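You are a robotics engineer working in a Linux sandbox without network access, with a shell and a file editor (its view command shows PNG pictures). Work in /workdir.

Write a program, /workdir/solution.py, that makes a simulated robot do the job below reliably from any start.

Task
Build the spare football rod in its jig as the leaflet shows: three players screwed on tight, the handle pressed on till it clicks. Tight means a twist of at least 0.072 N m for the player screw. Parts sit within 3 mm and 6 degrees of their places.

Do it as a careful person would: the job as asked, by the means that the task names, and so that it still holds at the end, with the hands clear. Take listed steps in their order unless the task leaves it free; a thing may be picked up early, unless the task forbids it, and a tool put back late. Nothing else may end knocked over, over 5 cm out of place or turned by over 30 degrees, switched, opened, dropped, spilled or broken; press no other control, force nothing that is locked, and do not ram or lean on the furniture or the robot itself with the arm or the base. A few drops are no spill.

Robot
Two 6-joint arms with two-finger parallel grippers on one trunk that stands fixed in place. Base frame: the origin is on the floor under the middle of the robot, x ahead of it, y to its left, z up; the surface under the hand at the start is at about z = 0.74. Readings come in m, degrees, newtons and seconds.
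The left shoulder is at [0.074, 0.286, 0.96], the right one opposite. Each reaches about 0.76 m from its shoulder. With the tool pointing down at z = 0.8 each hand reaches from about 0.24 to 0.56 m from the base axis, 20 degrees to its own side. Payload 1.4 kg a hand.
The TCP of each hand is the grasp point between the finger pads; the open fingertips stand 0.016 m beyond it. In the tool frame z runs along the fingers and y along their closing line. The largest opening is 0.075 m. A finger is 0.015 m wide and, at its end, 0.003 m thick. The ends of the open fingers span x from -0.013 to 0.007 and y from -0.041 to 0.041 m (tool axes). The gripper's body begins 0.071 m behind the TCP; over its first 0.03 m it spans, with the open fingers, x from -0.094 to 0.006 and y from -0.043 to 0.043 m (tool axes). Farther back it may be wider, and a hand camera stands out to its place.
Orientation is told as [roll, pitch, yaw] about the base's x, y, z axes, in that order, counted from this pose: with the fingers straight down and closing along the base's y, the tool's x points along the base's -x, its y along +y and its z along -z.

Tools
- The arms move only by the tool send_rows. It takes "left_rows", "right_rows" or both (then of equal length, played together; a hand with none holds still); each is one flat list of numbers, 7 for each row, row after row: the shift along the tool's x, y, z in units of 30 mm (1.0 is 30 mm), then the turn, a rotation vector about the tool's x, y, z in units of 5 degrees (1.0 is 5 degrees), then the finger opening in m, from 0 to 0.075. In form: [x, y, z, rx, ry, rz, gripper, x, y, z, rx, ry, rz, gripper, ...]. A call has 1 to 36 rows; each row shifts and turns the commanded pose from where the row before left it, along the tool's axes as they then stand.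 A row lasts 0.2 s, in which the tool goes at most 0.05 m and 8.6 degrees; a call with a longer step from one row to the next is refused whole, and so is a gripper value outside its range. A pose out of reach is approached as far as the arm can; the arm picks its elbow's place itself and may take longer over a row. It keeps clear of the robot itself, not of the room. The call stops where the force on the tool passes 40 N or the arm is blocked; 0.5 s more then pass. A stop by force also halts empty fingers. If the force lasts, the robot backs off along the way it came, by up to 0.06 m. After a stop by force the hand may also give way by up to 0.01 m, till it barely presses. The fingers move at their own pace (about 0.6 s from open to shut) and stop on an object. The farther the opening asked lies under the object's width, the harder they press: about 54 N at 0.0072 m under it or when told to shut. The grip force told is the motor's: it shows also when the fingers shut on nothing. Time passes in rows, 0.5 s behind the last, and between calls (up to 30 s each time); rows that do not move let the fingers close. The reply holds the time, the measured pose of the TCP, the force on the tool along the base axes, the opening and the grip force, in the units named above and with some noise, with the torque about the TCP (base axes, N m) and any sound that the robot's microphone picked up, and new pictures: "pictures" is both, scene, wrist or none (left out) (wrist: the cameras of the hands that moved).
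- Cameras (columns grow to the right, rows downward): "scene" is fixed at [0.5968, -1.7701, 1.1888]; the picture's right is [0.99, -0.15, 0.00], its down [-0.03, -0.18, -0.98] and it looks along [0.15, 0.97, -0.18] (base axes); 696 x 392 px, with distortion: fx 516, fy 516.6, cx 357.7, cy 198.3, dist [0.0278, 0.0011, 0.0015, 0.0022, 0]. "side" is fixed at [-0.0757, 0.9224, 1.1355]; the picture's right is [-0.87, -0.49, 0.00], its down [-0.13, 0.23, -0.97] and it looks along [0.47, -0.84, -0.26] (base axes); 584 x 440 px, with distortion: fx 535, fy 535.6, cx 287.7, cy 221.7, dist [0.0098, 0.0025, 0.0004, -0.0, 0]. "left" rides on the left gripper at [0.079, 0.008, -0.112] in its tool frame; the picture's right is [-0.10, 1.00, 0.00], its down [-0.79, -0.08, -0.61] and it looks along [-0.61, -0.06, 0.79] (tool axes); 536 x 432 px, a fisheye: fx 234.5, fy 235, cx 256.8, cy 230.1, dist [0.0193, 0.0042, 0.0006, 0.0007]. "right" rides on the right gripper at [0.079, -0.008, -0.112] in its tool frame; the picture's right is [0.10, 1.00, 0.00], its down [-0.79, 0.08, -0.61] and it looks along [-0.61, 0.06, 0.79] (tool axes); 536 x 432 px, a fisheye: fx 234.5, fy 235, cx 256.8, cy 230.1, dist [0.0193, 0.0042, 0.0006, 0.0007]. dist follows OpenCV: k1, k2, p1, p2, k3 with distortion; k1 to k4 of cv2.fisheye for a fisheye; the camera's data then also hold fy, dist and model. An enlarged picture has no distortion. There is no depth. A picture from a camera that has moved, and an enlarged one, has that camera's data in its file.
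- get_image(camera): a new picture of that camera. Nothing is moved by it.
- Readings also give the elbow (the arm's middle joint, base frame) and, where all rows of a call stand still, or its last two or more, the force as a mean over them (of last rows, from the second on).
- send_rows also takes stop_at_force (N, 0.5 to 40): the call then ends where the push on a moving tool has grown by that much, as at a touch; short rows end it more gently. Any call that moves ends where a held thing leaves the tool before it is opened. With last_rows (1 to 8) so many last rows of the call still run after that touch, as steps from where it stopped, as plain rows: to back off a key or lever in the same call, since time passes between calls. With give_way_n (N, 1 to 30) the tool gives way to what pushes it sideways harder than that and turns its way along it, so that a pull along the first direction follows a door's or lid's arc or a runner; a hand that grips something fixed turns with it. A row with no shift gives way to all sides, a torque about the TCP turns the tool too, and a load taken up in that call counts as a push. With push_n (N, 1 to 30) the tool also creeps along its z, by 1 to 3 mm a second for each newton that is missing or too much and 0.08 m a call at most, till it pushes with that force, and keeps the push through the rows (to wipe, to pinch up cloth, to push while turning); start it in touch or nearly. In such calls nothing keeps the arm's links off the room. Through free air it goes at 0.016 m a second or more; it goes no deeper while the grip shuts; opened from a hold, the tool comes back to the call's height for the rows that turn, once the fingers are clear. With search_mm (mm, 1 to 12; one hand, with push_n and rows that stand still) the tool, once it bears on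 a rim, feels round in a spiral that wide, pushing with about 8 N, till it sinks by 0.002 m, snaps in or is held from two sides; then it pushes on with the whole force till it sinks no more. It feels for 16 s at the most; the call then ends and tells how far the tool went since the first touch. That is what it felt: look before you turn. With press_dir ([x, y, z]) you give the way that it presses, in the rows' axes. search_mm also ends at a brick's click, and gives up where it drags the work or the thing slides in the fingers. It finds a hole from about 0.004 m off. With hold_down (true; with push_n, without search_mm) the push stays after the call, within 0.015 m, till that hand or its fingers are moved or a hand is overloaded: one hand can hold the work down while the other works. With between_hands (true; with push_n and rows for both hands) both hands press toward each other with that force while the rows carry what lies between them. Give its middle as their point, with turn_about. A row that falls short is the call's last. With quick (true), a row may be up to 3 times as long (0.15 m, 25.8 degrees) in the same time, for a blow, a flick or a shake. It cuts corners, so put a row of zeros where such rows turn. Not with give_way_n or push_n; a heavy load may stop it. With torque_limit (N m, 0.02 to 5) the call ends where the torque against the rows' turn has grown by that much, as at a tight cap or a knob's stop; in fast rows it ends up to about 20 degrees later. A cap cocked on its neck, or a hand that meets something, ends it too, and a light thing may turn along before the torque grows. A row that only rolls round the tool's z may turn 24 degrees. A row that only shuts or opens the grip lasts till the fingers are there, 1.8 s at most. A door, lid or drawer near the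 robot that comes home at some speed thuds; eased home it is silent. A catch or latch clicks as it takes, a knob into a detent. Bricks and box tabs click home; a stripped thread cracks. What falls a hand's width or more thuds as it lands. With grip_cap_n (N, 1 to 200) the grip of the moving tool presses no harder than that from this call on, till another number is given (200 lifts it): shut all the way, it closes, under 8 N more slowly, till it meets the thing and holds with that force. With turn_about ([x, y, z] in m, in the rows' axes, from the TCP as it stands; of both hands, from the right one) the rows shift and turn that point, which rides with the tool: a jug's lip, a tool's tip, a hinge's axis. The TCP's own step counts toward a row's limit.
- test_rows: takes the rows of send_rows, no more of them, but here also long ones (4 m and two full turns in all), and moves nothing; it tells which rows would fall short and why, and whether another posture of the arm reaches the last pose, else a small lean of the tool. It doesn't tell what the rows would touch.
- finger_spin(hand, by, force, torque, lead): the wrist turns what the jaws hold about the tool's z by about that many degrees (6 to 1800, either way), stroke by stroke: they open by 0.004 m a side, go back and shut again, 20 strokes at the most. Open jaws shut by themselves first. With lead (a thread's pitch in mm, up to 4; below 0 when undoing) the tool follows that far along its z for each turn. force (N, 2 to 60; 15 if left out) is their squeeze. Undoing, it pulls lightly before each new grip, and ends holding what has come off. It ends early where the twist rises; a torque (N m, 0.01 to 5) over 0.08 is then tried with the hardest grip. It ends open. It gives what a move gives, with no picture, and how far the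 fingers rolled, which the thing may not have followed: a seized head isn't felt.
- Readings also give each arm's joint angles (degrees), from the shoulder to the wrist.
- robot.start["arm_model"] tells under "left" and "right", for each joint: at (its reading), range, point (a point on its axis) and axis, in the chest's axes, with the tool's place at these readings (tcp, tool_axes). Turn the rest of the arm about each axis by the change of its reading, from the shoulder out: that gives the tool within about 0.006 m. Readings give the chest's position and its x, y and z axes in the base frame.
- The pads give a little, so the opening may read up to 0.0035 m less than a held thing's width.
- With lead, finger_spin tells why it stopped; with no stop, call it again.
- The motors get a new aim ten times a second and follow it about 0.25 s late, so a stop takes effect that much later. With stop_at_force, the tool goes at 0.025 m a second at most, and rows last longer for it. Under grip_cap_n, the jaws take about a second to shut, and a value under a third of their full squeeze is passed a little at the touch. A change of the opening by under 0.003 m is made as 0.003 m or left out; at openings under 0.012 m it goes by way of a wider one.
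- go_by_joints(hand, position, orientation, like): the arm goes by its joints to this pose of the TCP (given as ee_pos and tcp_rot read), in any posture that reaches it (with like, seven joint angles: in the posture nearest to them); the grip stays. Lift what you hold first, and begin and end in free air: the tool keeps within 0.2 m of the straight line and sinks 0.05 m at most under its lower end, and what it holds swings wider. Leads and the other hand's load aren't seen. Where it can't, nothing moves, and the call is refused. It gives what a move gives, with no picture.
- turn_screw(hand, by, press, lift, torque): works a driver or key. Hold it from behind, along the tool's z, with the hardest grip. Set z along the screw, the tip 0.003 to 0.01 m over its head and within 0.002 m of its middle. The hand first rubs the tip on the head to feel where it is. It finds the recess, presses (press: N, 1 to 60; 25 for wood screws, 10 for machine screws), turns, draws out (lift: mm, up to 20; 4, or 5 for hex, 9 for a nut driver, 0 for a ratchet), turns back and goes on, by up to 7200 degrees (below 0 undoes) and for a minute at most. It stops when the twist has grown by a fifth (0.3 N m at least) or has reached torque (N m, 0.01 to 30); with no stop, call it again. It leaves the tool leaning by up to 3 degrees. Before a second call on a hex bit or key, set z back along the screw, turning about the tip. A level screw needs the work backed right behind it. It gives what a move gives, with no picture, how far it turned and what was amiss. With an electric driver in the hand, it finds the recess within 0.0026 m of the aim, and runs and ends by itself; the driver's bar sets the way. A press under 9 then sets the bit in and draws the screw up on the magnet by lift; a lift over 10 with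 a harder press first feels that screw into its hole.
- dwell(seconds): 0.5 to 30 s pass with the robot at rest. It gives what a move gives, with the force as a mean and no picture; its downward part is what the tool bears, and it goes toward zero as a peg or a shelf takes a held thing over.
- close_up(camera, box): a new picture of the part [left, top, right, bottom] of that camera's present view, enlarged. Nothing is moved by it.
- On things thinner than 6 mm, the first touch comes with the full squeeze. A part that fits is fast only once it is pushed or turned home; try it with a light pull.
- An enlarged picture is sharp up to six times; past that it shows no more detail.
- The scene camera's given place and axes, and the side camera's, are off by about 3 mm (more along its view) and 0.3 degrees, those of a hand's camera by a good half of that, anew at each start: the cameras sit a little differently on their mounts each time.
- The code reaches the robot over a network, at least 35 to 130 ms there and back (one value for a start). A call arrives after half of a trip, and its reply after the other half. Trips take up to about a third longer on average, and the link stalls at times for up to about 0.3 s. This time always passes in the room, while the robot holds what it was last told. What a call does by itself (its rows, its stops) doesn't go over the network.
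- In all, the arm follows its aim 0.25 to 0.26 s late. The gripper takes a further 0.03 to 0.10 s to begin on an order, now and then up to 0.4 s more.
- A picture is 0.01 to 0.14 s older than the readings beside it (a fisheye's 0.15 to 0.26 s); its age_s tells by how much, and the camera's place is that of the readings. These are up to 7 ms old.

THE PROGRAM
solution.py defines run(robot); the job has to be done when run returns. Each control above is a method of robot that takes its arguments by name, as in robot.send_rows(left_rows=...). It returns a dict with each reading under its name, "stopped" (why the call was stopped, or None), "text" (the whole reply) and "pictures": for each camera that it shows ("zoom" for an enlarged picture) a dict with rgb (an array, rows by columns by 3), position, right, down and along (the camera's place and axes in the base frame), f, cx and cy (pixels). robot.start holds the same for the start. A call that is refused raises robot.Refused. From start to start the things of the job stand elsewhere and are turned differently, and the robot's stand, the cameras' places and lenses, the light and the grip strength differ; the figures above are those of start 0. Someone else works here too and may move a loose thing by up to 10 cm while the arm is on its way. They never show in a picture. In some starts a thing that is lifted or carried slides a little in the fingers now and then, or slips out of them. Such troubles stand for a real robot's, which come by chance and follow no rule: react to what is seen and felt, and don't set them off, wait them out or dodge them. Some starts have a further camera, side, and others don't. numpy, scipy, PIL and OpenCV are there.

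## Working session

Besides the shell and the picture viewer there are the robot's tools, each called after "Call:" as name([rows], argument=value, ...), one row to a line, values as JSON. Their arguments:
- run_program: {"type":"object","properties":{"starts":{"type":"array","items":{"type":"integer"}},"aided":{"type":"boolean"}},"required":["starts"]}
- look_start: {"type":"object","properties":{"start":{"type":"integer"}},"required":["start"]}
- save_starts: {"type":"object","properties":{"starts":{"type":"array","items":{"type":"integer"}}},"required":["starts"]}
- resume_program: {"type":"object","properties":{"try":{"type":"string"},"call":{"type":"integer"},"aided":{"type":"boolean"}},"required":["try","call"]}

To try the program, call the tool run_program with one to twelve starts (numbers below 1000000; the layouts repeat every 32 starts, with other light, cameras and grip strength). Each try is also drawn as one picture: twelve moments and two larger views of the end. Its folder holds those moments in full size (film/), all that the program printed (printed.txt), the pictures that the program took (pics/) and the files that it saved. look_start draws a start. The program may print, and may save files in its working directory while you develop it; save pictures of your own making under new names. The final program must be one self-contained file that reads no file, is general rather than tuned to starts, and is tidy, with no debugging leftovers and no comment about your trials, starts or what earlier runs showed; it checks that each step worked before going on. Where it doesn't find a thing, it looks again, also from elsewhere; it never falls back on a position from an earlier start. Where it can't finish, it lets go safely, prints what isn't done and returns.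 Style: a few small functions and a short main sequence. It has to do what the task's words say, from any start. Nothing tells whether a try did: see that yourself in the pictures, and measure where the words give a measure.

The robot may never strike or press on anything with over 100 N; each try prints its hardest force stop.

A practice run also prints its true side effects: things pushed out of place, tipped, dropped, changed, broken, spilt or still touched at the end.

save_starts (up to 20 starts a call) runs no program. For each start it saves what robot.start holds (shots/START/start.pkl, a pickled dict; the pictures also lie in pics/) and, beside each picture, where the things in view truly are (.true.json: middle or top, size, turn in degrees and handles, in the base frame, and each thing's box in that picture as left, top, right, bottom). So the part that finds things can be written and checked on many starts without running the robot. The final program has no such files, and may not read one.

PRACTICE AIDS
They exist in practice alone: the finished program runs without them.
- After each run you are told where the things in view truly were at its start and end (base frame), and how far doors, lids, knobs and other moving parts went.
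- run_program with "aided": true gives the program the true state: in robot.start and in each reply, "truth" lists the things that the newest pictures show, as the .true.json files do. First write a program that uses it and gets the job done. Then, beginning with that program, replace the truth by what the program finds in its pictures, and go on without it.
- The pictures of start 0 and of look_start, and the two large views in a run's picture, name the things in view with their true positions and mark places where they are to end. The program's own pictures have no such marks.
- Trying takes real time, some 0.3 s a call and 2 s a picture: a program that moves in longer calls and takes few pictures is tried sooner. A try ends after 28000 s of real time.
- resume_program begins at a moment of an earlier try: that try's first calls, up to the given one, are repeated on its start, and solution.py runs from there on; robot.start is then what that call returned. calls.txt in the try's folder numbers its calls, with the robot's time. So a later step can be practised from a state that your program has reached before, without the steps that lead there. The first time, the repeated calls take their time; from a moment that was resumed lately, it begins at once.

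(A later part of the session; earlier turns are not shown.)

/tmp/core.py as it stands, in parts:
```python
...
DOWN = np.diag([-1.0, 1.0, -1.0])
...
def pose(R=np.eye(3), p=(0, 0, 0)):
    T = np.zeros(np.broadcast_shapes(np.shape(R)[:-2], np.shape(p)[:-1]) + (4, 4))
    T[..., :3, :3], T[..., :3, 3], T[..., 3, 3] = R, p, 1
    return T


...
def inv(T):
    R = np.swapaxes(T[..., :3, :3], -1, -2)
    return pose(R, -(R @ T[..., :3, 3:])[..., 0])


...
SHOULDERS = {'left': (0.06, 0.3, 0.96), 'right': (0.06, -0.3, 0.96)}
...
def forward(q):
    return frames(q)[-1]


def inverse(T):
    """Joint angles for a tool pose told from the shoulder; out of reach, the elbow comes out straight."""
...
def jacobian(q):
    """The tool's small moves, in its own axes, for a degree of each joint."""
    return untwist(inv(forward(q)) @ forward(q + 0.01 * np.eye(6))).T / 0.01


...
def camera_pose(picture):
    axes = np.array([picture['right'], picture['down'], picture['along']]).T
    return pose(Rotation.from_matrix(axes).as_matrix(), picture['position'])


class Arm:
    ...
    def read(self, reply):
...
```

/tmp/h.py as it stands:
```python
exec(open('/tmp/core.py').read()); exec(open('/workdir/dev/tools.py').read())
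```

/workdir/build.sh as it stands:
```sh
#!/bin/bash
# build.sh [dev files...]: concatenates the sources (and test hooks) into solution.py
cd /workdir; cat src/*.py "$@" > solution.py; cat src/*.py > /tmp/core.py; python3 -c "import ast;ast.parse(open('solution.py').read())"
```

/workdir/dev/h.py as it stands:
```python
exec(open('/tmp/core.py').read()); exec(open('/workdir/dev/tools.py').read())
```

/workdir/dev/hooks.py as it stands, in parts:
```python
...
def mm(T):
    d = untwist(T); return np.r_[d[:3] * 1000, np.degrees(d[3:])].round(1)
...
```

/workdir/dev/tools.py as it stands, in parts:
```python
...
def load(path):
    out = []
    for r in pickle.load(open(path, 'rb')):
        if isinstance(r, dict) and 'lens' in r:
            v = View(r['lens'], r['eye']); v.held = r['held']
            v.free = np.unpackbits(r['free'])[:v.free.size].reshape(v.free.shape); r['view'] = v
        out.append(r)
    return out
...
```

```bash
cd /workdir && cat dev/tools.py dev/fit_arm.py dev/fit_finger.py && cat shots/1/pics/*left*.json | head -c 3000; ls shots/1 shots/1/pics; cat runs/013_start1/calls.txt | head -20
```

```text
import pickle, glob, sys
from PIL import Image
np.set_printoptions(precision=3, suppress=True, linewidth=200)
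def draw(view, items, scale=1, text=''):
    im = cv2.resize(view.lens['rgb'], None, fx=scale, fy=scale, interpolation=cv2.INTER_CUBIC)
    im[cv2.resize(view.free, im.shape[1::-1], interpolation=cv2.INTER_NEAREST) == 0, 2] //= 2
    for it in items:
        P, uv, n, tone = outline(view, *it)
        for u, t in zip(uv, tone):
            cv2.circle(im, tuple(int(x) for x in ((u + 0.5) * scale - 0.5) * 16), 12, (255, 0, 0) if t.any() else (0, 255, 0), -1, cv2.LINE_AA, 4)
    cv2.putText(im, text, (5, 18), 0, 0.55, (255, 255, 0), 2)
    return im
def sheet(ims, out, cols=2, scale=1):
    if scale != 1: ims = [cv2.resize(i, None, fx=scale, fy=scale, interpolation=cv2.INTER_AREA) for i in ims]
    h = max(i.shape[0] for i in ims); w = max(i.shape[1] for i in ims)
    M = np.zeros((h * ((len(ims) + cols - 1) // cols), w * cols, 3), np.uint8)
    for k, i in enumerate(ims): M[k // cols * h:k // cols * h + i.shape[0], k % cols * w:k % cols * w + i.shape[1]] = i
    Image.fromarray(M).save(out)
def mm(T):
    d = untwist(T); return np.r_[d[:3] * 1000, np.degrees(d[3:])].round(1)
COL = [(200,0,0),(0,150,0),(0,0,220),(200,140,0),(160,0,160),(0,160,160),(0,0,0)]
def plot(series, title='', size=(430, 300), xs=None):
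    im = np.full((size[1], size[0], 3), 255, np.uint8)
    lo = min(np.nanmin(s) for s in series); hi = max(np.nanmax(s) for s in series) + 1e-9
    xs = xs if xs is not None else [np.arange(len(s)) for s in series]
    x0 = min(np.min(x) for x in xs); x1 = max(np.max(x) for x in xs) + 1e-9
    f = lambda x, y: np.c_[40 + (np.asarray(x) - x0) / (x1 - x0) * (size[0] - 50), size[1] - 15 - (np.asarray(y) - lo) / (hi - lo) * (size[1] - 35)].astype(np.int32)
    for v in np.linspace(lo, hi, 6):
        p = f([x0, x1], [v, v]); cv2.line(im, tuple(map(int, p[0])), tuple(map(int, p[1])), (220,) * 3); cv2.putText(im, '%.2f' % v, (0, int(p[0, 1])), 0, 0.35, (0, 0, 0))
    for k, (x, s) in enumerate(zip(xs, series)):
        cv2.polylines(im, [f(x, s)], False, COL[k % 7], 1, cv2.LINE_AA)
    cv2.putText(im, title + '  x:%.1f..%.1f' % (x0, x1), (60, 12), 0, 0.45, (0, 0, 0)); return im
def load(path):
    out = []
    for r in pickle.load(open(path, 'rb')):
        if isinstance(r, dict) and 'lens' in r:
            v = View(r['lens'], r['eye']); v.held = r['held']
            v.free = np.unpackbits(r['free'])[:v.free.size].reshape(v.free.shape); r['view'] = v
        out.append(r)
    return out
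def bundle(make, par, free, obs, rounds=4):
    """obs: [view, T, others]"""
    for it in range(rounds):
        shape = make(par); H = np.zeros((len(free),) * 2); g = np.zeros(len(free)); ss = nn = 0
        shapes = [make({**par, k: par[k] + 1e-6}) for k in free]
        for o in obs:
            o[1], share, _ = fit(o[0], shape, o[1], doubt(3, 3), o[2], rough=False)
            if share < 0.35: continue
            P, uv, n, tone = outline(o[0], shape, o[1], o[2])
            off, st = peaks(o[0], uv, n, tone, 5)
            w = st * np.exp(-0.5 * (off / (2.5 if it < rounds / 2 else 1.2)) ** 2); w /= w.sum(1, keepdims=True) + .15
            r = (w * off).sum(1) / (w.sum(1) + 1e-9); w = w.sum(1)
            Jp = np.einsum('ni,nij->nj', n, motion(o[0], o[1], P, uv))
            us = [outline(o[0], s, o[1], o[2])[1] for s in shapes]
            if any(len(u) != len(uv) for u in us): print('skip'); continue
            Js = np.stack([((u - uv) * n).sum(1) / 1e-6 for u in us], 1)
            A = Jp.T * w @ Jp + np.eye(6); B = Jp.T * w @ Js
            H += Js.T * w @ Js - B.T @ np.linalg.solve(A, B)
            g += Js.T * w @ r - B.T @ np.linalg.solve(A, Jp.T * w @ r)
            ss += (w * r * r).sum(); nn += w.sum()
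        d = np.linalg.solve(H + np.eye(len(free)) * 3, g)
        for k, v in zip(free, d): par[k] += float(np.clip(v, -1, 1))
    print('rms %.2f' % np.sqrt(ss / nn), {k: round(par[k], 2) for k in free})
exec(open('/workdir/dev/h.py').read())
from scipy.optimize import least_squares
def torques(q):
    ch=frames(q); tool=ch[-1]
    masses=[(0.9,ch[1]@shift(z=.15)),(0.7,ch[2]@shift(-.05,0,.12)),(0.15,ch[3]@shift(z=.05)),(0.7,tool@shift(-.04,0,-.1))]
    first=[1,2,3,5]
    out=[]
    for j,(axis,_) in enumerate(LINKS):
        ax=ch[j][...,:3,:3]@axis
        out.append(sum((np.cross(M[...,:3,3]-ch[j][...,:3,3],-9.8*m*Z)*ax).sum(-1) for (m,M),f in zip(masses,first) if f>=j))
    return np.stack(out,-1)
for run,org in (('013_start1',(.49,.19)),('013_start10',(.54,.09))):
    L=load(f'/workdir/runs/{run}/log.pkl')
    for hand in ('left','right'):
        D=[r for r in L if r['tag']=='jig' and r['hand']==hand and r['share']>.6]
        q=np.array([r['q'] for r in D]); T=np.array([r['true'] for r in D]); sl=np.array([r['slack'] for r in D]); tau=torques(q)
        sl2=-np.sign(np.array([r['lead'] for r in D]))
        def model(p,use):
            dq=p[3:9]+use[0]*p[9:15]*tau+use[1]*p[15:21]*sl2+use[3]*p[27:33]*np.tanh(tau/.05)+use[4]*p[33:39]*np.radians(q)
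            return pose(p=p[:3]/1000)@forward(q+dq)@twist(np.r_[p[21:24]/1000,np.radians(p[24:27])]*use[2])
        print(run,hand,len(D),'true',(np.array(SHOULDERS[hand])[:2]-org)*1000)
        for use in ((0,0,0,0,0),(0,1,1,0,0),(1,1,1,0,0),(1,1,1,1,0),(1,1,1,1,1)):
            res=lambda p:(untwist(inv(model(p,use))@T)*np.r_[[1000]*3,[57.3*3]*3])
            r=least_squares(lambda p:np.r_[res(p).ravel(),p[3:]*.15],np.zeros(39),loss='soft_l1')
            e=res(r.x); p=r.x
            print('  ',use,'rms',e.std(0).round(1),'base',p[:3].round(0),'off',p[3:9].round(1))
            if use==(1,1,1,1,0): print('      sag',p[9:15].round(2),'play',p[15:21].round(2),'tool',p[21:27].round(1),'gplay',p[27:33].round(2))
        for r in L:
            if r['tag']=='finger' and r['hand']==hand:
                v=r['view']; v.eye=r['held']; v.free[3:-3,3:-3]=1
                S,sh,_=fit(v,tips_shape(r['width']),np.eye(4),doubt(2,.01)); print('      finger',mm(inv(S))[:3],round(sh,2),r['width'])
exec(open('/workdir/dev/h.py').read())
L=load('/workdir/runs/006_start0/log.pkl')
def tips(p,width):
    s=Shape(1)
    for k in (1,-1):
        y=k*width*500
        s.edge((p['x'],y+k*p['t0'],14),(p['x'],y+k*p['t1'],-10),X,k*Y,0,DARK)
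        s.edge((p['x'],y+k*p['i'],p['z']),(p['x'],y+k*p['t0'],p['z']),X,Z,0,DARK,0.5)
        s.edge((-8,y+k*p['i'],13),(-30,y+k*p['i2'],-9),-k*Y,unit((-1,0,1)),0,DARK)
    return s
P=dict(x=6,t0=3,t1=6.5,i=0,i2=0,z=16)
ims=[]
for i in (4,5,6,21,22,23):
    r=L[i]; v=r['view']; v.eye=r['held']; v.free[3:-3,3:-3]=1
    T,sh,_=fit(v,tips(P,r['width']),np.eye(4),doubt(2,.01)); print(r['width'],mm(T),sh)
    im=draw(v,[(tips(P,r['width']),T)],2.5); u=v.project(np.array([0.006,r['width']/2,.016]))*2.5
    x0=int(np.clip(u[0]-150,0,1340-400)); y0=int(np.clip(u[1]-50,0,1340-450)); ims.append(im[y0:y0+450,x0:x0+400])
sheet(ims,'/tmp/a.png',3)
{"position": [0.2403, 0.1086, 1.0936], "right": [0.0993, 0.995, -0.0148], "down": [0.7849, -0.0691, 0.6157], "along": [0.6116, -0.0728, -0.7878], "f": 234.5, "cx": 256.8, "cy": 230.1, "fy": 235.0, "dist": [0.0193, 0.0042, 0.0006, 0.0007], "model": "fisheye", "age_s": 0.23}{"time_s": 0.0, "things": [{"name": "drilled steel rod", "centre": [0.632, 0.296, 0.762], "size": [0.016, 0.016, 0.6], "yaw": 95.0, "tilt": 90, "foot_top_z": [0.754, 0.77], "box": [210, 259, 449, 297]}, {"name": "player back half", "centre": [0.354, 0.423, 0.749], "size": [0.03, 0.112, 0.018], "yaw": 157.0, "tilt": 0, "foot_top_z": [0.74, 0.758], "box": [409, 142, 450, 181]}, {"name": "player front half", "centre": [0.304, -0.02, 0.747], "size": [0.03, 0.112, 0.014], "yaw": 162.0, "tilt": 0, "foot_top_z": [0.74, 0.754], "box": [135, 110, 209, 150]}, {"name": "player back half", "centre": [0.333, 0.276, 0.749], "size": [0.03, 0.112, 0.018], "yaw": -153.0, "tilt": 0, "foot_top_z": [0.74, 0.758], "box": [329, 117, 398, 167]}, {"name": "player front half", "centre": [0.382, -0.03, 0.747], "size": [0.03, 0.112, 0.014], "yaw": 179.0, "tilt": 0, "foot_top_z": [0.74, 0.754], "box":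 [143, 166, 208, 190]}, {"name": "player back half", "centre": [0.355, 0.115, 0.749], "size": [0.03, 0.112, 0.018], "yaw": -135.0, "tilt": 0, "foot_top_z": [0.74, 0.758], "box": [235, 124, 295, 183]}, {"name": "player front half", "centre": [0.355, -0.252, 0.747], "size": [0.03, 0.112, 0.014], "yaw": -176.0, "tilt": 0, "foot_top_z": [0.74, 0.754], "box": [51, 164, 94, 190]}, {"name": "player screw", "centre": [0.316, -0.123, 0.743], "size": [0.009, 0.009, 0.031], "yaw": -150.0, "tilt": 85, "foot_top_z": [0.736, 0.75], "box": [110, 140, 125, 150]}, {"name": "rod handle", "centre": [0.528, -0.181, 0.756], "size": [0.031, 0.031, 0.1], "yaw": -71.0, "tilt": 90, "foot_top_z": [0.74, 0.771], "box": [104, 237, 145, 265]}, {"name": "screw block", "centre": [0.435, -0.14, 0.75], "size": [0.1, 0.04, 0.02], "yaw": -90.0, "tilt": 0, "foot_top_z": [0.74, 0.76], "box": [98, 195, 154, 224]}, {"name": "electric cross screwdriver", "centre": [0.55, -0.291, 0.899], "size": [0.042, 0.042, 0.134], "yaw": 0.0, "tilt": 0, "foot_top_z": [0.832, 0.966], "box": [25, 272, 88, 350]}, {"name": "way bar (green end pushed in: it drives in; red: o", "centre": [0.55, -0.296, 0.848], "moves": "slides", "axis": [0.0, -1.0, -0.01], "now": 0.005, "shut_open": [-0.005, 0.005], "box": [61, 283, 78, 291]}, {"name": "electric cross screwdriver shaft", "centre": [0.55, -0.29, 0.795], "moves": "turns", "axis": [0.0, -0.01, 1.0], "pivot": [0.55, -0.29, 0.746], "now": -0.0, "shut_open": [0.0, 360.0], "box": [73, 272, 81, 282]}, {"name": "rod rest", "centre": [0.632, 0.296, 0.751], "size": [0.4, 0.032, 0.023], "yaw": -85.0, "tilt": 0, "foot_top_z": [0.74, 0.763], "box": [256, 258, 420, 295]}, {"name": "tool block", "centre": [0.55, -0.29, 0.775], "size": [0.105, 0.07, 0.07], "yaw": 0.0, "tilt": 0, "foot_top_z": [0.74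, 0.81], "box": [57, 235, 113, 294]}]}shots/1:
pics
start.pkl

shots/1/pics:
000_left.json
000_left.png
000_left.true.json
000_right.json
000_right.png
000_right.true.json
000_scene.json
000_scene.png
000_scene.true.json
000_side.json
000_side.png
000_side.true.json
1 0.3 s get_image
2 1.6 s get_image
3 2.6 s test_rows
4 10.0 s send_rows
5 10.1 s test_rows
6 14.3 s send_rows
7 14.7 s close_up
8 15.2 s close_up
9 15.3 s test_rows
10 20.7 s send_rows
11 21.1 s close_up
12 21.4 s test_rows
13 23.6 s send_rows
14 24.0 s close_up
15 24.3 s test_rows
16 29.3 s send_rows
17 29.6 s close_up
18 29.9 s test_rows
19 32.3 s send_rows
20 32.7 s close_up
```

View /workdir/start0/pics/000_left.png

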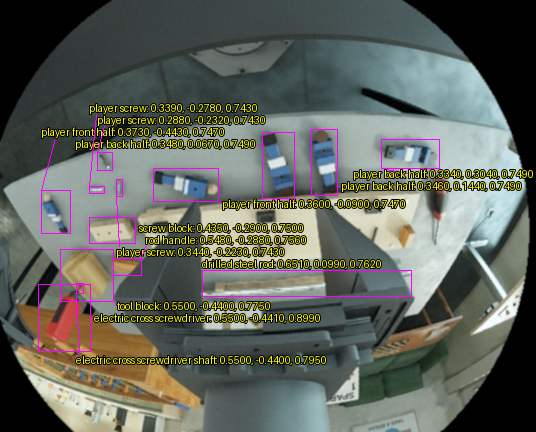

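View /workdir/start0/pics/000_side.png

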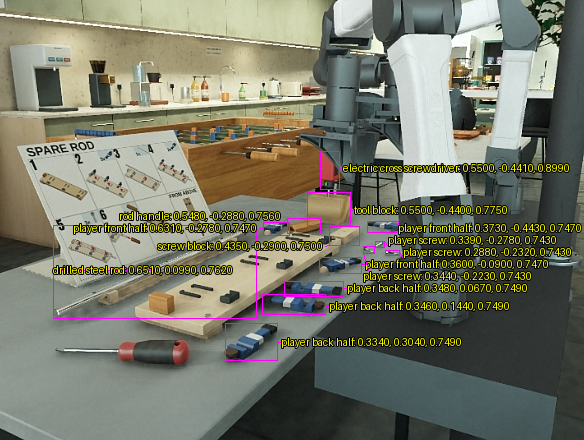

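```bash
cd /workdir && ./build.sh && cat > /tmp/t.py <<'E'
exec(open('/workdir/dev/h.py').read())
L=load('/workdir/runs/013_start1/log.pkl')
for r in L[:8]+L[30:36]:
    print(r['hand'],r['tag'],r['held'][:3,3]*1000, r['lens']['position'], r['lens'].get('age_s'), r['q'].round(0), r.get('lead',np.zeros(1)).round(1))
print(L[0]['lens'].keys())
s=pickle.load(open('/workdir/shots/1/start.pkl','rb'))
print([k for k in s]); print({k:v for k,v in s['pictures']['left'].items() if k!='rgb'}); print(s['left_ee_pos'],s['left_tcp_rot'],s['left_joint angles'] if 'left_joint angles' in s else '')
E
python3 /tmp/t.py; python3 dev/fit_arm.py
```

```text
left jig [  80.471    6.249 -113.501] [0.453 0.111 0.917] 0.257 [-10.  41.  87.  53.   5. -92.] [ 0.1  0.5  0.5 -0.4  0.5 -0.5]
left finger [  80.481    6.248 -113.401] [0.453 0.111 0.917] 0.243 [-10.  41.  87.  53.   5. -92.] [0.]
left jig [  77.166    7.641 -112.347] [0.387 0.496 0.922] 0.235 [ 21.  27.  98.  41. -33.  64.] [ 0.2 -0.7 -0.  -0.2 -0.6  0.5]
left jig [  77.197    9.05  -111.836] [0.482 0.342 0.845] 0.23 [ -0.  37.  97.  42. -47.  91.] [-0.3  0.7 -0.8  0.5 -0.5  0.4]
left jig [  78.168    6.15  -113.271] [0.305 0.088 0.881] 0.23 [-35.  22. 113.  25.  41. -52.] [-0.2 -1.   0.4 -0.4  0.5 -0.2]
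left jig [  77.615    6.248 -113.18 ] [0.364 0.195 0.911] 0.238 [-16.  35.  94.  35.   4. -14.] [ 0.2  0.8 -0.7  0.7 -0.4  0.5]
left jig [  78.801    5.761 -112.989] [0.328 0.282 0.945] 0.234 [  7.   4. 124.  18.  16. -36.] [-0.1 -0.7  0.4 -0.4  0.9 -0.9]
left jig [  78.49     5.63  -112.624] [0.33  0.135 0.876] 0.231 [-19.  16. 129.  -0.  21. -51.] [-0.3  0.6  0.5 -0.6  0.4 -0.5]
right finger [  78.794   -7.393 -111.283] [0.314 0.133 0.873] 0.223 [ 56.  73.  28.  50. -20.  31.] [0.]
right jig [  78.948   -7.018 -112.039] [ 0.427 -0.006  0.969] 0.223 [23. 54. 60. 61. 14. 75.] [-0.4 -1.4  1.  -0.1  0.5  0.5]
right jig [  78.624   -7.257 -111.372] [ 0.335 -0.04   0.874] 0.194 [ 42.  36.  96.  12. -19.  17.] [ 0.4 -1.1  0.6 -0.7 -0.4 -0.5]
right jig [  79.25    -7.196 -111.744] [0.321 0.025 0.88 ] 0.197 [ 44.  31. 101.  16. -33.  59.] [ 0.3 -0.7  0.1  0.6 -0.7  0.6]
right jig [  78.273   -7.855 -111.62 ] [ 0.386 -0.117  0.898] 0.202 [ 35.  36.  92.  22.   6. -18.] [-0.3  0.7 -0.5  0.3  0.3 -0.4]
right jig [  79.121   -6.986 -111.991] [0.297 0.094 0.87 ] 0.219 [ 51.  41.  86.  41. -40.  88.] [ 0.3  0.6 -0.4  0.3 -0.4  0.5]
dict_keys(['position', 'right', 'down', 'along', 'f', 'cx', 'cy', 'age_s', 'rgb'])
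['stopped', 'text', 'clock', 'left_ee_pos', 'left_tcp_rot', 'left_force', 'left_torque', 'left_grip_width', 'left_grip_force', 'left_joint angles', 'left_elbow', 'right_ee_pos', 'right_tcp_rot', 'right_force', 'right_torque', 'right_grip_width', 'right_grip_force', 'right_joint angles', 'right_elbow', 'chest position', 'chest axes', 'pictures', 'arm_model']
{'position': array([0.24 , 0.109, 1.094]), 'right': array([ 0.099,  0.995, -0.015]), 'down': array([ 0.785, -0.069,  0.616]), 'along': array([ 0.612, -0.073, -0.788]), 'f': 234.5, 'cx': 256.8, 'cy': 230.1, 'fy': 235.0, 'dist': array([0.019, 0.004, 0.001, 0.001]), 'model': 'fisheye', 'age_s': 0.23}
[0.3184, 0.1005, 0.9804] [-0.9, -0.2, -0.2] [33.1, 19.4, 0.0, 81.6, 78.4, 89.3, 33.0]
013_start1 left 26 true [-430.  110.]
   (0, 0, 0, 0, 0) rms [1.5 1.3 1.  1.4 1.2 0.6] base [-420.  113.  174.] off [ 0.1 -0.2  1.3  2.3 -0.3 -3.5]
   (0, 1, 1, 0, 0) rms [0.8 0.7 0.8 1.4 1.1 0.6] base [-422.  114.  174.] off [ 0.2 -0.   0.9  2.7 -0.5 -2.6]
   (1, 1, 1, 0, 0) rms [0.5 0.8 0.7 1.3 1.  0.5] base [-422.  113.  174.] off [ 0.3 -0.5 -0.9  2.7 -0.4 -2.6]
   (1, 1, 1, 1, 0) rms [0.5 0.8 0.7 1.3 1.  0.5] base [-422.  113.  175.] off [ 0.3 -0.2 -0.5  2.7 -0.5 -2.6]
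      sag [ 0.    0.06  0.54  0.6   1.39 -0.04] play [ 0.11  0.08  0.06 -0.01  0.    0.08] tool [-1.1 -2.4  1.8  0.1 -0.5 -0.7] gplay [-0.   -0.19 -0.46  0.05 -0.2  -0.81]
   (1, 1, 1, 1, 1) rms [0.5 0.6 0.6 1.1 0.9 0.5] base [-423.  113.  173.] off [ 0.3 -1.   1.1  2.9 -0.4 -2.6]
      finger [-2.5 -0.2  2.3] 0.8 0.0752
      finger [ 0.8 -2.   1.6] 0.79 0.0752
      finger [ 1.2 -1.4  1.4] 0.79 0.0752
013_start1 right 26 true [-430. -490.]
   (0, 0, 0, 0, 0) rms [2.1 2.2 0.9 0.8 0.7 0.5] base [-435. -486.  173.] off [-0.   0.3  0.3 -0.2 -0.8 -0.8]
   (0, 1, 1, 0, 0) rms [0.9 0.5 0.5 0.8 0.7 0.4] base [-437. -490.  178.] off [ 0.1  0.6 -0.1 -0.1 -0.8  0. ]
   (1, 1, 1, 0, 0) rms [0.6 0.6 0.5 0.6 0.6 0.4] base [-437. -489.  176.] off [ 0.1 -0.4 -0.6  0.  -0.8  0. ]
   (1, 1, 1, 1, 0) rms [0.5 0.5 0.5 0.7 0.6 0.4] base [-437. -489.  176.] off [ 0.1 -0.2 -0.3  0.1 -0.7  0. ]
      sag [ 0.    0.08  0.17  0.78 -0.24 -0.01] play [0.17 0.01 0.01 0.04 0.07 0.08] tool [-1.6  1.   6.4  0.  -0.1 -0.8] gplay [-0.   -0.22 -0.27 -0.04  0.2  -0.23]
   (1, 1, 1, 1, 1) rms [0.5 0.5 0.4 0.6 0.6 0.4] base [-434. -489.  170.] off [ 0.1 -1.4  1.2  1.5 -0.8  0.1]
      finger [-1.1  1.   4.9] 0.77 0.0752
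      finger [-1.6  0.5  5.9] 0.7 0.0752
      finger [-1.   1.2  5.3] 0.74 0.0752
013_start10 left 26 true [-480.  210.]
   (0, 0, 0, 0, 0) rms [1.8 1.3 1.3 1.3 1.3 0.8] base [-472.  211.  170.] off [ 0.5 -0.6  1.   2.7 -1.6  0.3]
   (0, 1, 1, 0, 0) rms [1.1 0.6 0.9 1.4 1.2 0.8] base [-474.  212.  173.] off [ 0.6  0.1  0.4  2.8 -1.6 -0.2]
   (1, 1, 1, 0, 0) rms [0.7 0.6 0.9 1.  1.1 0.8] base [-475.  212.  170.] off [ 0.7 -0.8 -1.6  3.  -1.6 -0.2]
   (1, 1, 1, 1, 0) rms [0.7 0.7 0.9 1.  1.  0.7] base [-475.  212.  170.] off [ 0.7 -0.4 -0.9  3.  -1.6 -0.2]
      sag [ 0.    0.1   0.57  0.76 -0.1   0.03] play [ 0.16  0.1   0.06 -0.02  0.13 -0.01] tool [-1.4 -1.1  1.4  0.2 -0.3  0.7] gplay [-0.   -0.42 -0.86 -0.06 -0.16  0.59]
   (1, 1, 1, 1, 1) rms [0.5 0.5 0.8 0.9 1.  0.6] base [-474.  211.  167.] off [ 0.7 -1.9  1.6  3.8 -1.6 -0.1]
      finger [-2.1  0.1  2.6] 0.81 0.0751
      finger [-1.1  0.7  2.4] 0.8 0.0751
      finger [ 0.3 -0.5  1. ] 0.82 0.0751
013_start10 right 25 true [-480. -390.]
   (0, 0, 0, 0, 0) rms [1.6 2.5 1.3 1.3 0.8 0.6] base [-472. -580.  170.] off [ 0.2  1.  -1.2  5.3 -1.6 -0.7]
   (0, 1, 1, 0, 0) rms [0.9 1.3 0.7 1.3 0.8 0.5] base [-475. -584.  180.] off [ 0.3  2.4 -2.   4.8 -1.5  0.1]
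   (1, 1, 1, 0, 0) rms [1.  1.3 0.7 1.2 0.8 0.4] base [-474. -583.  178.] off [ 0.2  1.7 -1.1  4.9 -1.5  0.1]
   (1, 1, 1, 1, 0) rms [1.  1.3 0.7 1.2 0.8 0.4] base [-474. -583.  179.] off [ 0.2  0.8 -0.5  2.6 -1.5  0.1]
      sag [-0.    0.05 -0.23  0.12 -0.6  -0.03] play [ 0.19  0.13 -0.01  0.04  0.05  0.02] tool [-0.2  1.2  3.7  0.1 -0.2 -0.8] gplay [ 0.    0.81 -0.51  2.38  0.23 -0.37]
   (1, 1, 1, 1, 1) rms [ 9.3  4.5 21.6  4.7  5.1  2.3] base [-268. -412.  -19.] off [  -2.  -102.9  105.5   55.5   -1.9    1.2]
      finger [0.4 1.1 0.2] 0.75 0.0751
      finger [ 0.   0.9 -0. ] 0.75 0.0751
      finger [0.3 1.5 0.2] 0.81 0.0751
```

```bash
cd /workdir && cat > /tmp/t.py <<'E'
exec(open('/workdir/dev/h.py').read())
for run in ('013_start1','013_start10'):
  L=load(f'/workdir/runs/{run}/log.pkl')
  for hand,s in (('left',1),('right',-1)):
    D=[r for r in L if r['hand']==hand and r['tag']=='jig']
    T=np.array([r['told'] for r in D]); P=np.array([r['lens']['position'] for r in D])
    d=(P-T[:,:3,3])*1000
    A=np.concatenate([T[:,:3,:3],np.broadcast_to(np.eye(3),(len(D),3,3))],2).reshape(-1,6)
    x=np.linalg.lstsq(A,d.ravel(),rcond=None)[0]
    print(run,hand,x.round(2),(A@x-d.ravel()).std().round(2))
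    q=np.array([r['q'] for r in D])
    print('  fk resid',(np.array([mm(inv(pose(p=SHOULDERS[hand])@forward(a))@t) for a,t in zip(q,T)])).std(0))
for n in range(12):
    s=pickle.load(open(f'/workdir/shots/{n}/start.pkl','rb'))
    out=[]
    for hand in ('left','right'):
        R=Rotation.from_euler('xyz',s[hand+'_tcp_rot'],degrees=True).as_matrix(); told=pose(R@DOWN,s[hand+'_ee_pos'])
        j=np.array(s[hand+'_joint angles']); q=inverse(pose(p=-np.array(SHOULDERS[hand]))@told)
        M=inv(told)@camera_pose(s['pictures'][hand])
        out.append(np.r_[M[:3,3]*1000,M[:3,2],M[0,0],s['pictures'][hand]['f']].round(3))
    print(n,*out)
print(j,q)
E
python3 /tmp/t.py
```

```text
013_start1 left [  79.      7.79 -112.57    1.13   -1.55    0.87] 0.22
  fk resid [0. 0. 0. 0. 0. 0.]
013_start1 right [  78.96   -7.75 -112.31    0.59    0.64   -0.38] 0.19
  fk resid [0. 0. 0. 0. 0. 0.]
013_start10 left [  79.03    7.65 -112.51    1.31   -1.36    0.94] 0.23
  fk resid [0. 0. 0. 0. 0. 0.]
013_start10 right [  79.56   -7.66 -112.29    0.89    0.72    0.16] 0.65
  fk resid [0. 0. 0. 0. 0. 0.]
0 [  77.138    6.827 -113.714   -0.609   -0.06     0.791   -0.097  234.5  ] [  78.848   -6.646 -111.915   -0.609    0.059    0.791    0.098  234.5  ]
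1 [  77.732    6.044 -113.581   -0.609   -0.058    0.791   -0.096  234.5  ] [  78.372   -7.654 -111.925   -0.61     0.06     0.79     0.098  234.5  ]
2 [  79.765    6.677 -113.137   -0.609   -0.06     0.791   -0.097  234.5  ] [  78.585   -8.103 -112.35    -0.61     0.058    0.79     0.097  234.5  ]
3 [  78.071    8.884 -113.162   -0.61    -0.06     0.79    -0.097  234.5  ] [  79.822   -7.524 -111.83    -0.61     0.06     0.79     0.097  234.5  ]
4 [  78.776    6.459 -113.228   -0.609   -0.06     0.791   -0.096  234.5  ] [  78.154   -7.919 -112.242   -0.608    0.06     0.791    0.097  234.5  ]
5 [  77.817    7.178 -113.003   -0.609   -0.06     0.791   -0.097  234.5  ] [  78.632   -7.129 -112.199   -0.608    0.06     0.792    0.099  234.5  ]
6 [  80.653    7.668 -113.625   -0.609   -0.061    0.791   -0.099  234.5  ] [  78.916   -8.53  -111.81    -0.608    0.059    0.791    0.097  234.5  ]
7 [  79.855    7.042 -113.065   -0.61    -0.061    0.79    -0.099  234.5  ] [  79.012   -8.098 -111.77    -0.61     0.059    0.79     0.098  234.5  ]
8 [  79.076    6.062 -113.494   -0.609   -0.059    0.791   -0.097  234.5  ] [  78.332   -7.497 -111.812   -0.609    0.06     0.791    0.098  234.5  ]
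9 [  80.37     6.276 -113.427   -0.611   -0.06     0.789   -0.097  234.5  ] [  78.251   -8.35  -111.887   -0.611    0.059    0.789    0.097  234.5  ]
10 [  77.587    6.527 -113.785   -0.609   -0.058    0.791   -0.096  234.5  ] [  78.342   -7.146 -111.918   -0.609    0.062    0.79     0.101  234.5  ]
11 [  77.65     6.83  -113.082   -0.608   -0.059    0.792   -0.097  234.5  ] [  78.62    -6.923 -112.016   -0.608    0.062    0.792    0.099  234.5  ]
[ 8.8  3.4  0.  96.6 79.5 89.5  8.8] [ 8.78   3.386 96.657 79.485  0.433  8.78 ]
```

```bash
cd /workdir && cat > /tmp/t.py <<'E'
exec(open('/workdir/dev/h.py').read())
for run in ('013_start1','013_start10'):
  M=pickle.load(open(f'/workdir/runs/{run}/moves.pkl','rb'))
  for hand in ('left','right'):
    D=[m for m in M if m['hand']==hand]
    tau=[];lead=[]
    for m in D:
        R=m['told'][:3,:3]; w=np.r_[R.T@m['force'],R.T@m['torque']]
        tau.append(jacobian(m['q']).T@w*57.3); lead.append(m['aim']-m['q'])
    tau=np.array(tau); lead=np.array(lead)
    ok=np.abs(lead).max(1)<2.5
    out=[]
    for j in range(6):
        a,b=np.polyfit(lead[ok,j],tau[ok,j],1); out.append('%.2f %+.2f (%.2f|%.2f)'%(a,b,(a*lead[ok,j]+b-tau[ok,j]).std(),tau[ok,j].std()))
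    print(run,hand,ok.sum(),out)
    print('   lead rms',lead[ok].std(0),'mean',lead[ok].mean(0))
E
python3 /tmp/t.py
```

```text
013_start1 left 27 ['-0.77 -0.11 (0.27|0.33)', '0.18 +0.08 (0.36|0.38)', '-0.95 -0.07 (0.67|0.88)', '0.57 +0.10 (0.56|0.64)', '0.06 -0.05 (0.13|0.13)', '-0.08 +0.02 (0.08|0.09)']
   lead rms [0.233 0.771 0.603 0.556 0.512 0.502] mean [ 0.032 -0.024 -0.138 -0.079  0.021 -0.041]
013_start1 right 27 ['-0.68 +0.16 (0.41|0.45)', '0.36 +0.11 (0.45|0.55)', '-1.40 +0.10 (0.83|1.20)', '0.57 +0.11 (0.93|0.99)', '-0.05 +0.03 (0.13|0.13)', '-0.10 +0.02 (0.13|0.14)']
   lead rms [0.272 0.865 0.621 0.559 0.42  0.415] mean [ 0.067 -0.023  0.033 -0.076 -0.002  0.089]
013_start10 left 27 ['-0.21 -0.05 (0.29|0.29)', '0.26 +0.30 (0.49|0.54)', '-0.97 +0.17 (1.07|1.23)', '0.75 +0.24 (0.91|0.98)', '0.02 -0.03 (0.13|0.13)', '-0.01 -0.00 (0.15|0.15)']
   lead rms [0.283 0.921 0.625 0.493 0.409 0.388] mean [ 0.083 -0.067 -0.123 -0.019 -0.013 -0.028]
013_start10 right 25 ['0.05 +0.07 (0.41|0.41)', '0.14 +0.29 (0.57|0.59)', '-0.89 -0.05 (1.00|1.20)', '0.62 +0.08 (0.89|0.98)', '-0.06 +0.02 (0.16|0.16)', '-0.03 -0.01 (0.14|0.14)']
   lead rms [0.285 0.934 0.738 0.682 0.453 0.442] mean [-0.041  0.126 -0.398  0.28   0.039 -0.051]
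```

```bash
cd /workdir && cat > /tmp/t.py <<'E'
import json,glob,numpy as np
from PIL import Image, ImageDraw
ims=[]
for n in range(12):
    th={}
    for f in glob.glob(f'/workdir/shots/{n}/pics/*.true.json'):
        for t in json.load(open(f))['things']:
            th[(t['name'],tuple(t['centre']))]=t
    o=[t['centre'] for t in th.values() if t['name']=='screw block'][0]; o=np.array(o[:2])+(.055,.33)
    im=Image.new('RGB',(650,330),'white'); d=ImageDraw.Draw(im)
    f=lambda p:(325-(p[1]+.1)*500,165-(p[0]+.04)*500)
    def rect(c,a,b,yaw,col):
        u=np.array([np.cos(np.radians(yaw)),np.sin(np.radians(yaw))]); v=np.array([-u[1],u[0]])
        d.polygon([f(c+s*u*a/2+t*v*b/2) for s,t in ((1,1),(1,-1),(-1,-1),(-1,1))],fill=col)
    rect(np.array([-.0215,.027]),.14,.522,0,'tan')
    for t in th.values():
        if 'size' not in t: continue
        c=np.array(t['centre'][:2])-o; s=t['size']
        col={'player back half':'navy','player front half':'deepskyblue','player screw':'magenta','rod handle':'orange','drilled steel rod':'gray'}.get(t['name'],'brown')
        if t['tilt']>45: rect(c,s[2],s[0],t['yaw'],col)
        else:
            rect(c,s[0],s[1],t['yaw'],col)
            if 'half' in t['name']:
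                h=np.radians(t['yaw']+90); p=f(c+.048*np.array([np.cos(h),np.sin(h)])); d.ellipse([p[0]-4,p[1]-4,p[0]+4,p[1]+4],fill='red')
    for y in (.3,-.3):
        p=f(np.array([.06,y])-o); d.line([p[0],325,p[0],315],fill='green',width=3)
    d.text((3,3),f'{n} {o.round(2)}',fill='black'); d.rectangle([0,0,649,329],outline='black')
    ims.append(im)
M=Image.new('RGB',(1950,1320))
for k,i in enumerate(ims): M.paste(i,(k%3*650,k//3*330))
M.resize((1560,1056),Image.LANCZOS).save('/tmp/a.png')
E
python3 /tmp/t.py
```

```text
(no output)
```

View /tmp/a.png

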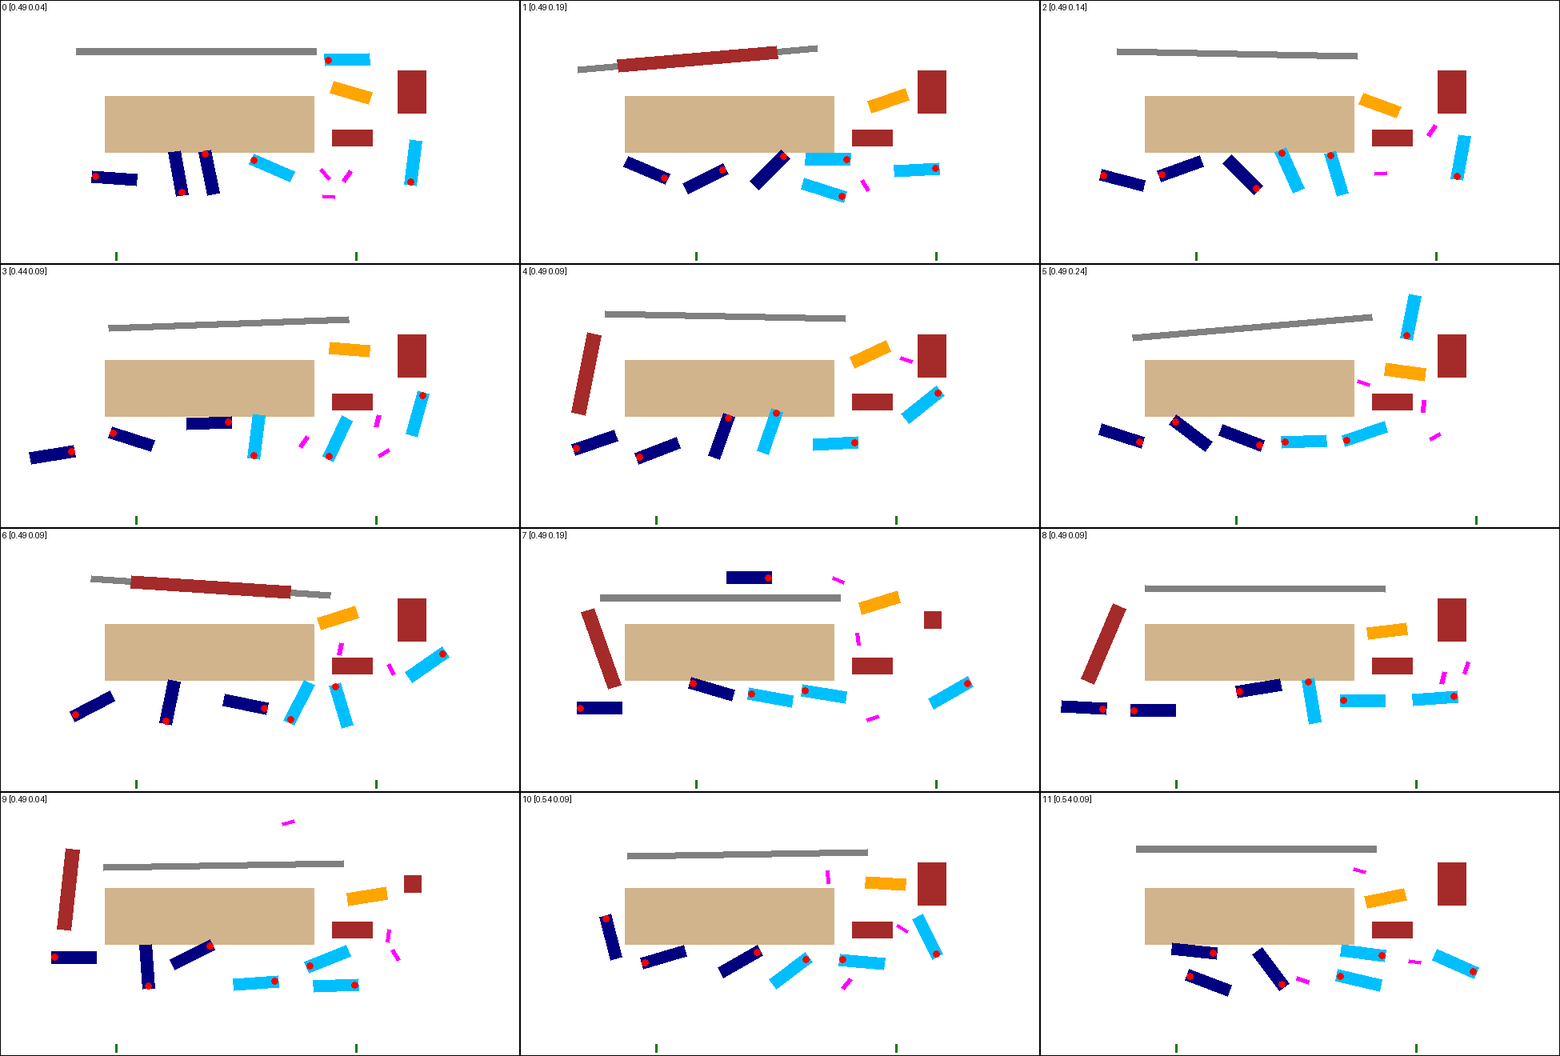

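```bash
cd /workdir && python3 - <<'E'
from PIL import Image
M=Image.new('RGB',(1500,1000))
for k,n in enumerate((9,11)):
    im=Image.open(f'shots/{n}/pics/000_left.png').crop((150,80,450,280)).resize((750,500),Image.BICUBIC); M.paste(im,(0,k*500))
    import os
    f=f'shots/{n}/pics/000_side.png'
    if os.path.exists(f): M.paste(Image.open(f).crop((100,200,460,440)).resize((750,500),Image.BICUBIC),(750,k*500))
M.save('/tmp/a.png')
E
python3 - <<'E'
import json,glob
for n in (9,11):
    th={}
    for f in glob.glob(f'/workdir/shots/{n}/pics/*.true.json'):
        for t in json.load(open(f))['things']: th[(t['name'],tuple(t['centre']))]=t
    for t in th.values():
        if 'size' in t: print(n,t['name'],t['centre'],t['size'],t['yaw'],t['foot_top_z'])
E
```

```text
9 drilled steel rod [0.596, 0.031, 0.762] [0.016, 0.016, 0.6] 91.0 [0.754, 0.77]
9 player back half [0.366, 0.405, 0.749] [0.03, 0.112, 0.018] -1.0 [0.74, 0.758]
9 player front half [0.362, -0.229, 0.747] [0.03, 0.112, 0.014] 21.0 [0.74, 0.754]
9 player back half [0.343, 0.222, 0.749] [0.03, 0.112, 0.018] 94.0 [0.74, 0.758]
9 player front half [0.302, -0.05, 0.747] [0.03, 0.112, 0.014] -175.0 [0.74, 0.754]
9 player back half [0.373, 0.109, 0.749] [0.03, 0.112, 0.018] -154.0 [0.74, 0.758]
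9 player front half [0.296, -0.25, 0.747] [0.03, 0.112, 0.014] -178.0 [0.74, 0.754]
9 player screw [0.703, -0.131, 0.743] [0.009, 0.009, 0.031] 107.0 [0.736, 0.75]
9 player screw [0.42, -0.381, 0.743] [0.009, 0.009, 0.031] -9.0 [0.736, 0.75]
9 player screw [0.372, -0.399, 0.743] [0.009, 0.009, 0.031] -153.0 [0.736, 0.75]
9 rod handle [0.519, -0.328, 0.756] [0.031, 0.031, 0.1] -81.0 [0.74, 0.771]
9 screw block [0.435, -0.29, 0.75] [0.1, 0.04, 0.02] -90.0 [0.74, 0.76]
9 electric cross screwdriver [0.55, -0.441, 0.899] [0.042, 0.042, 0.134] 0.0 [0.832, 0.966]
9 cross screwdriver [0.536, 0.419, 0.755] [0.204, 0.034, 0.031] -6.0 [0.74, 0.771]
11 drilled steel rod [0.687, 0.099, 0.762] [0.016, 0.016, 0.6] 90.0 [0.754, 0.77]
11 player back half [0.353, 0.219, 0.749] [0.03, 0.112, 0.018] -20.0 [0.74, 0.758]
11 player front half [0.359, -0.157, 0.747] [0.03, 0.112, 0.014] -13.0 [0.74, 0.754]
11 player back half [0.432, 0.254, 0.749] [0.03, 0.112, 0.018] 174.0 [0.74, 0.758]
11 player front half [0.427, -0.168, 0.747] [0.03, 0.112, 0.014] 172.0 [0.74, 0.754]
11 player back half [0.387, 0.063, 0.749] [0.03, 0.112, 0.018] 127.0 [0.74, 0.758]
11 player front half [0.4, -0.399, 0.747] [0.03, 0.112, 0.014] 156.0 [0.74, 0.754]
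11 player screw [0.405, -0.297, 0.743] [0.009, 0.009, 0.031] -98.0 [0.736, 0.75]
11 player screw [0.633, -0.159, 0.743] [0.009, 0.009, 0.031] -103.0 [0.736, 0.75]
11 player screw [0.359, -0.017, 0.743] [0.009, 0.009, 0.031] -109.0 [0.736, 0.75]
11 rod handle [0.564, -0.224, 0.756] [0.031, 0.031, 0.1] -78.0 [0.74, 0.771]
11 screw block [0.485, -0.24, 0.75] [0.1, 0.04, 0.02] -90.0 [0.74, 0.76]
11 electric cross screwdriver [0.6, -0.391, 0.899] [0.042, 0.042, 0.134] 0.0 [0.832, 0.966]
11 tool block [0.6, -0.39, 0.775] [0.105, 0.07, 0.07] 0.0 [0.74, 0.81]
```

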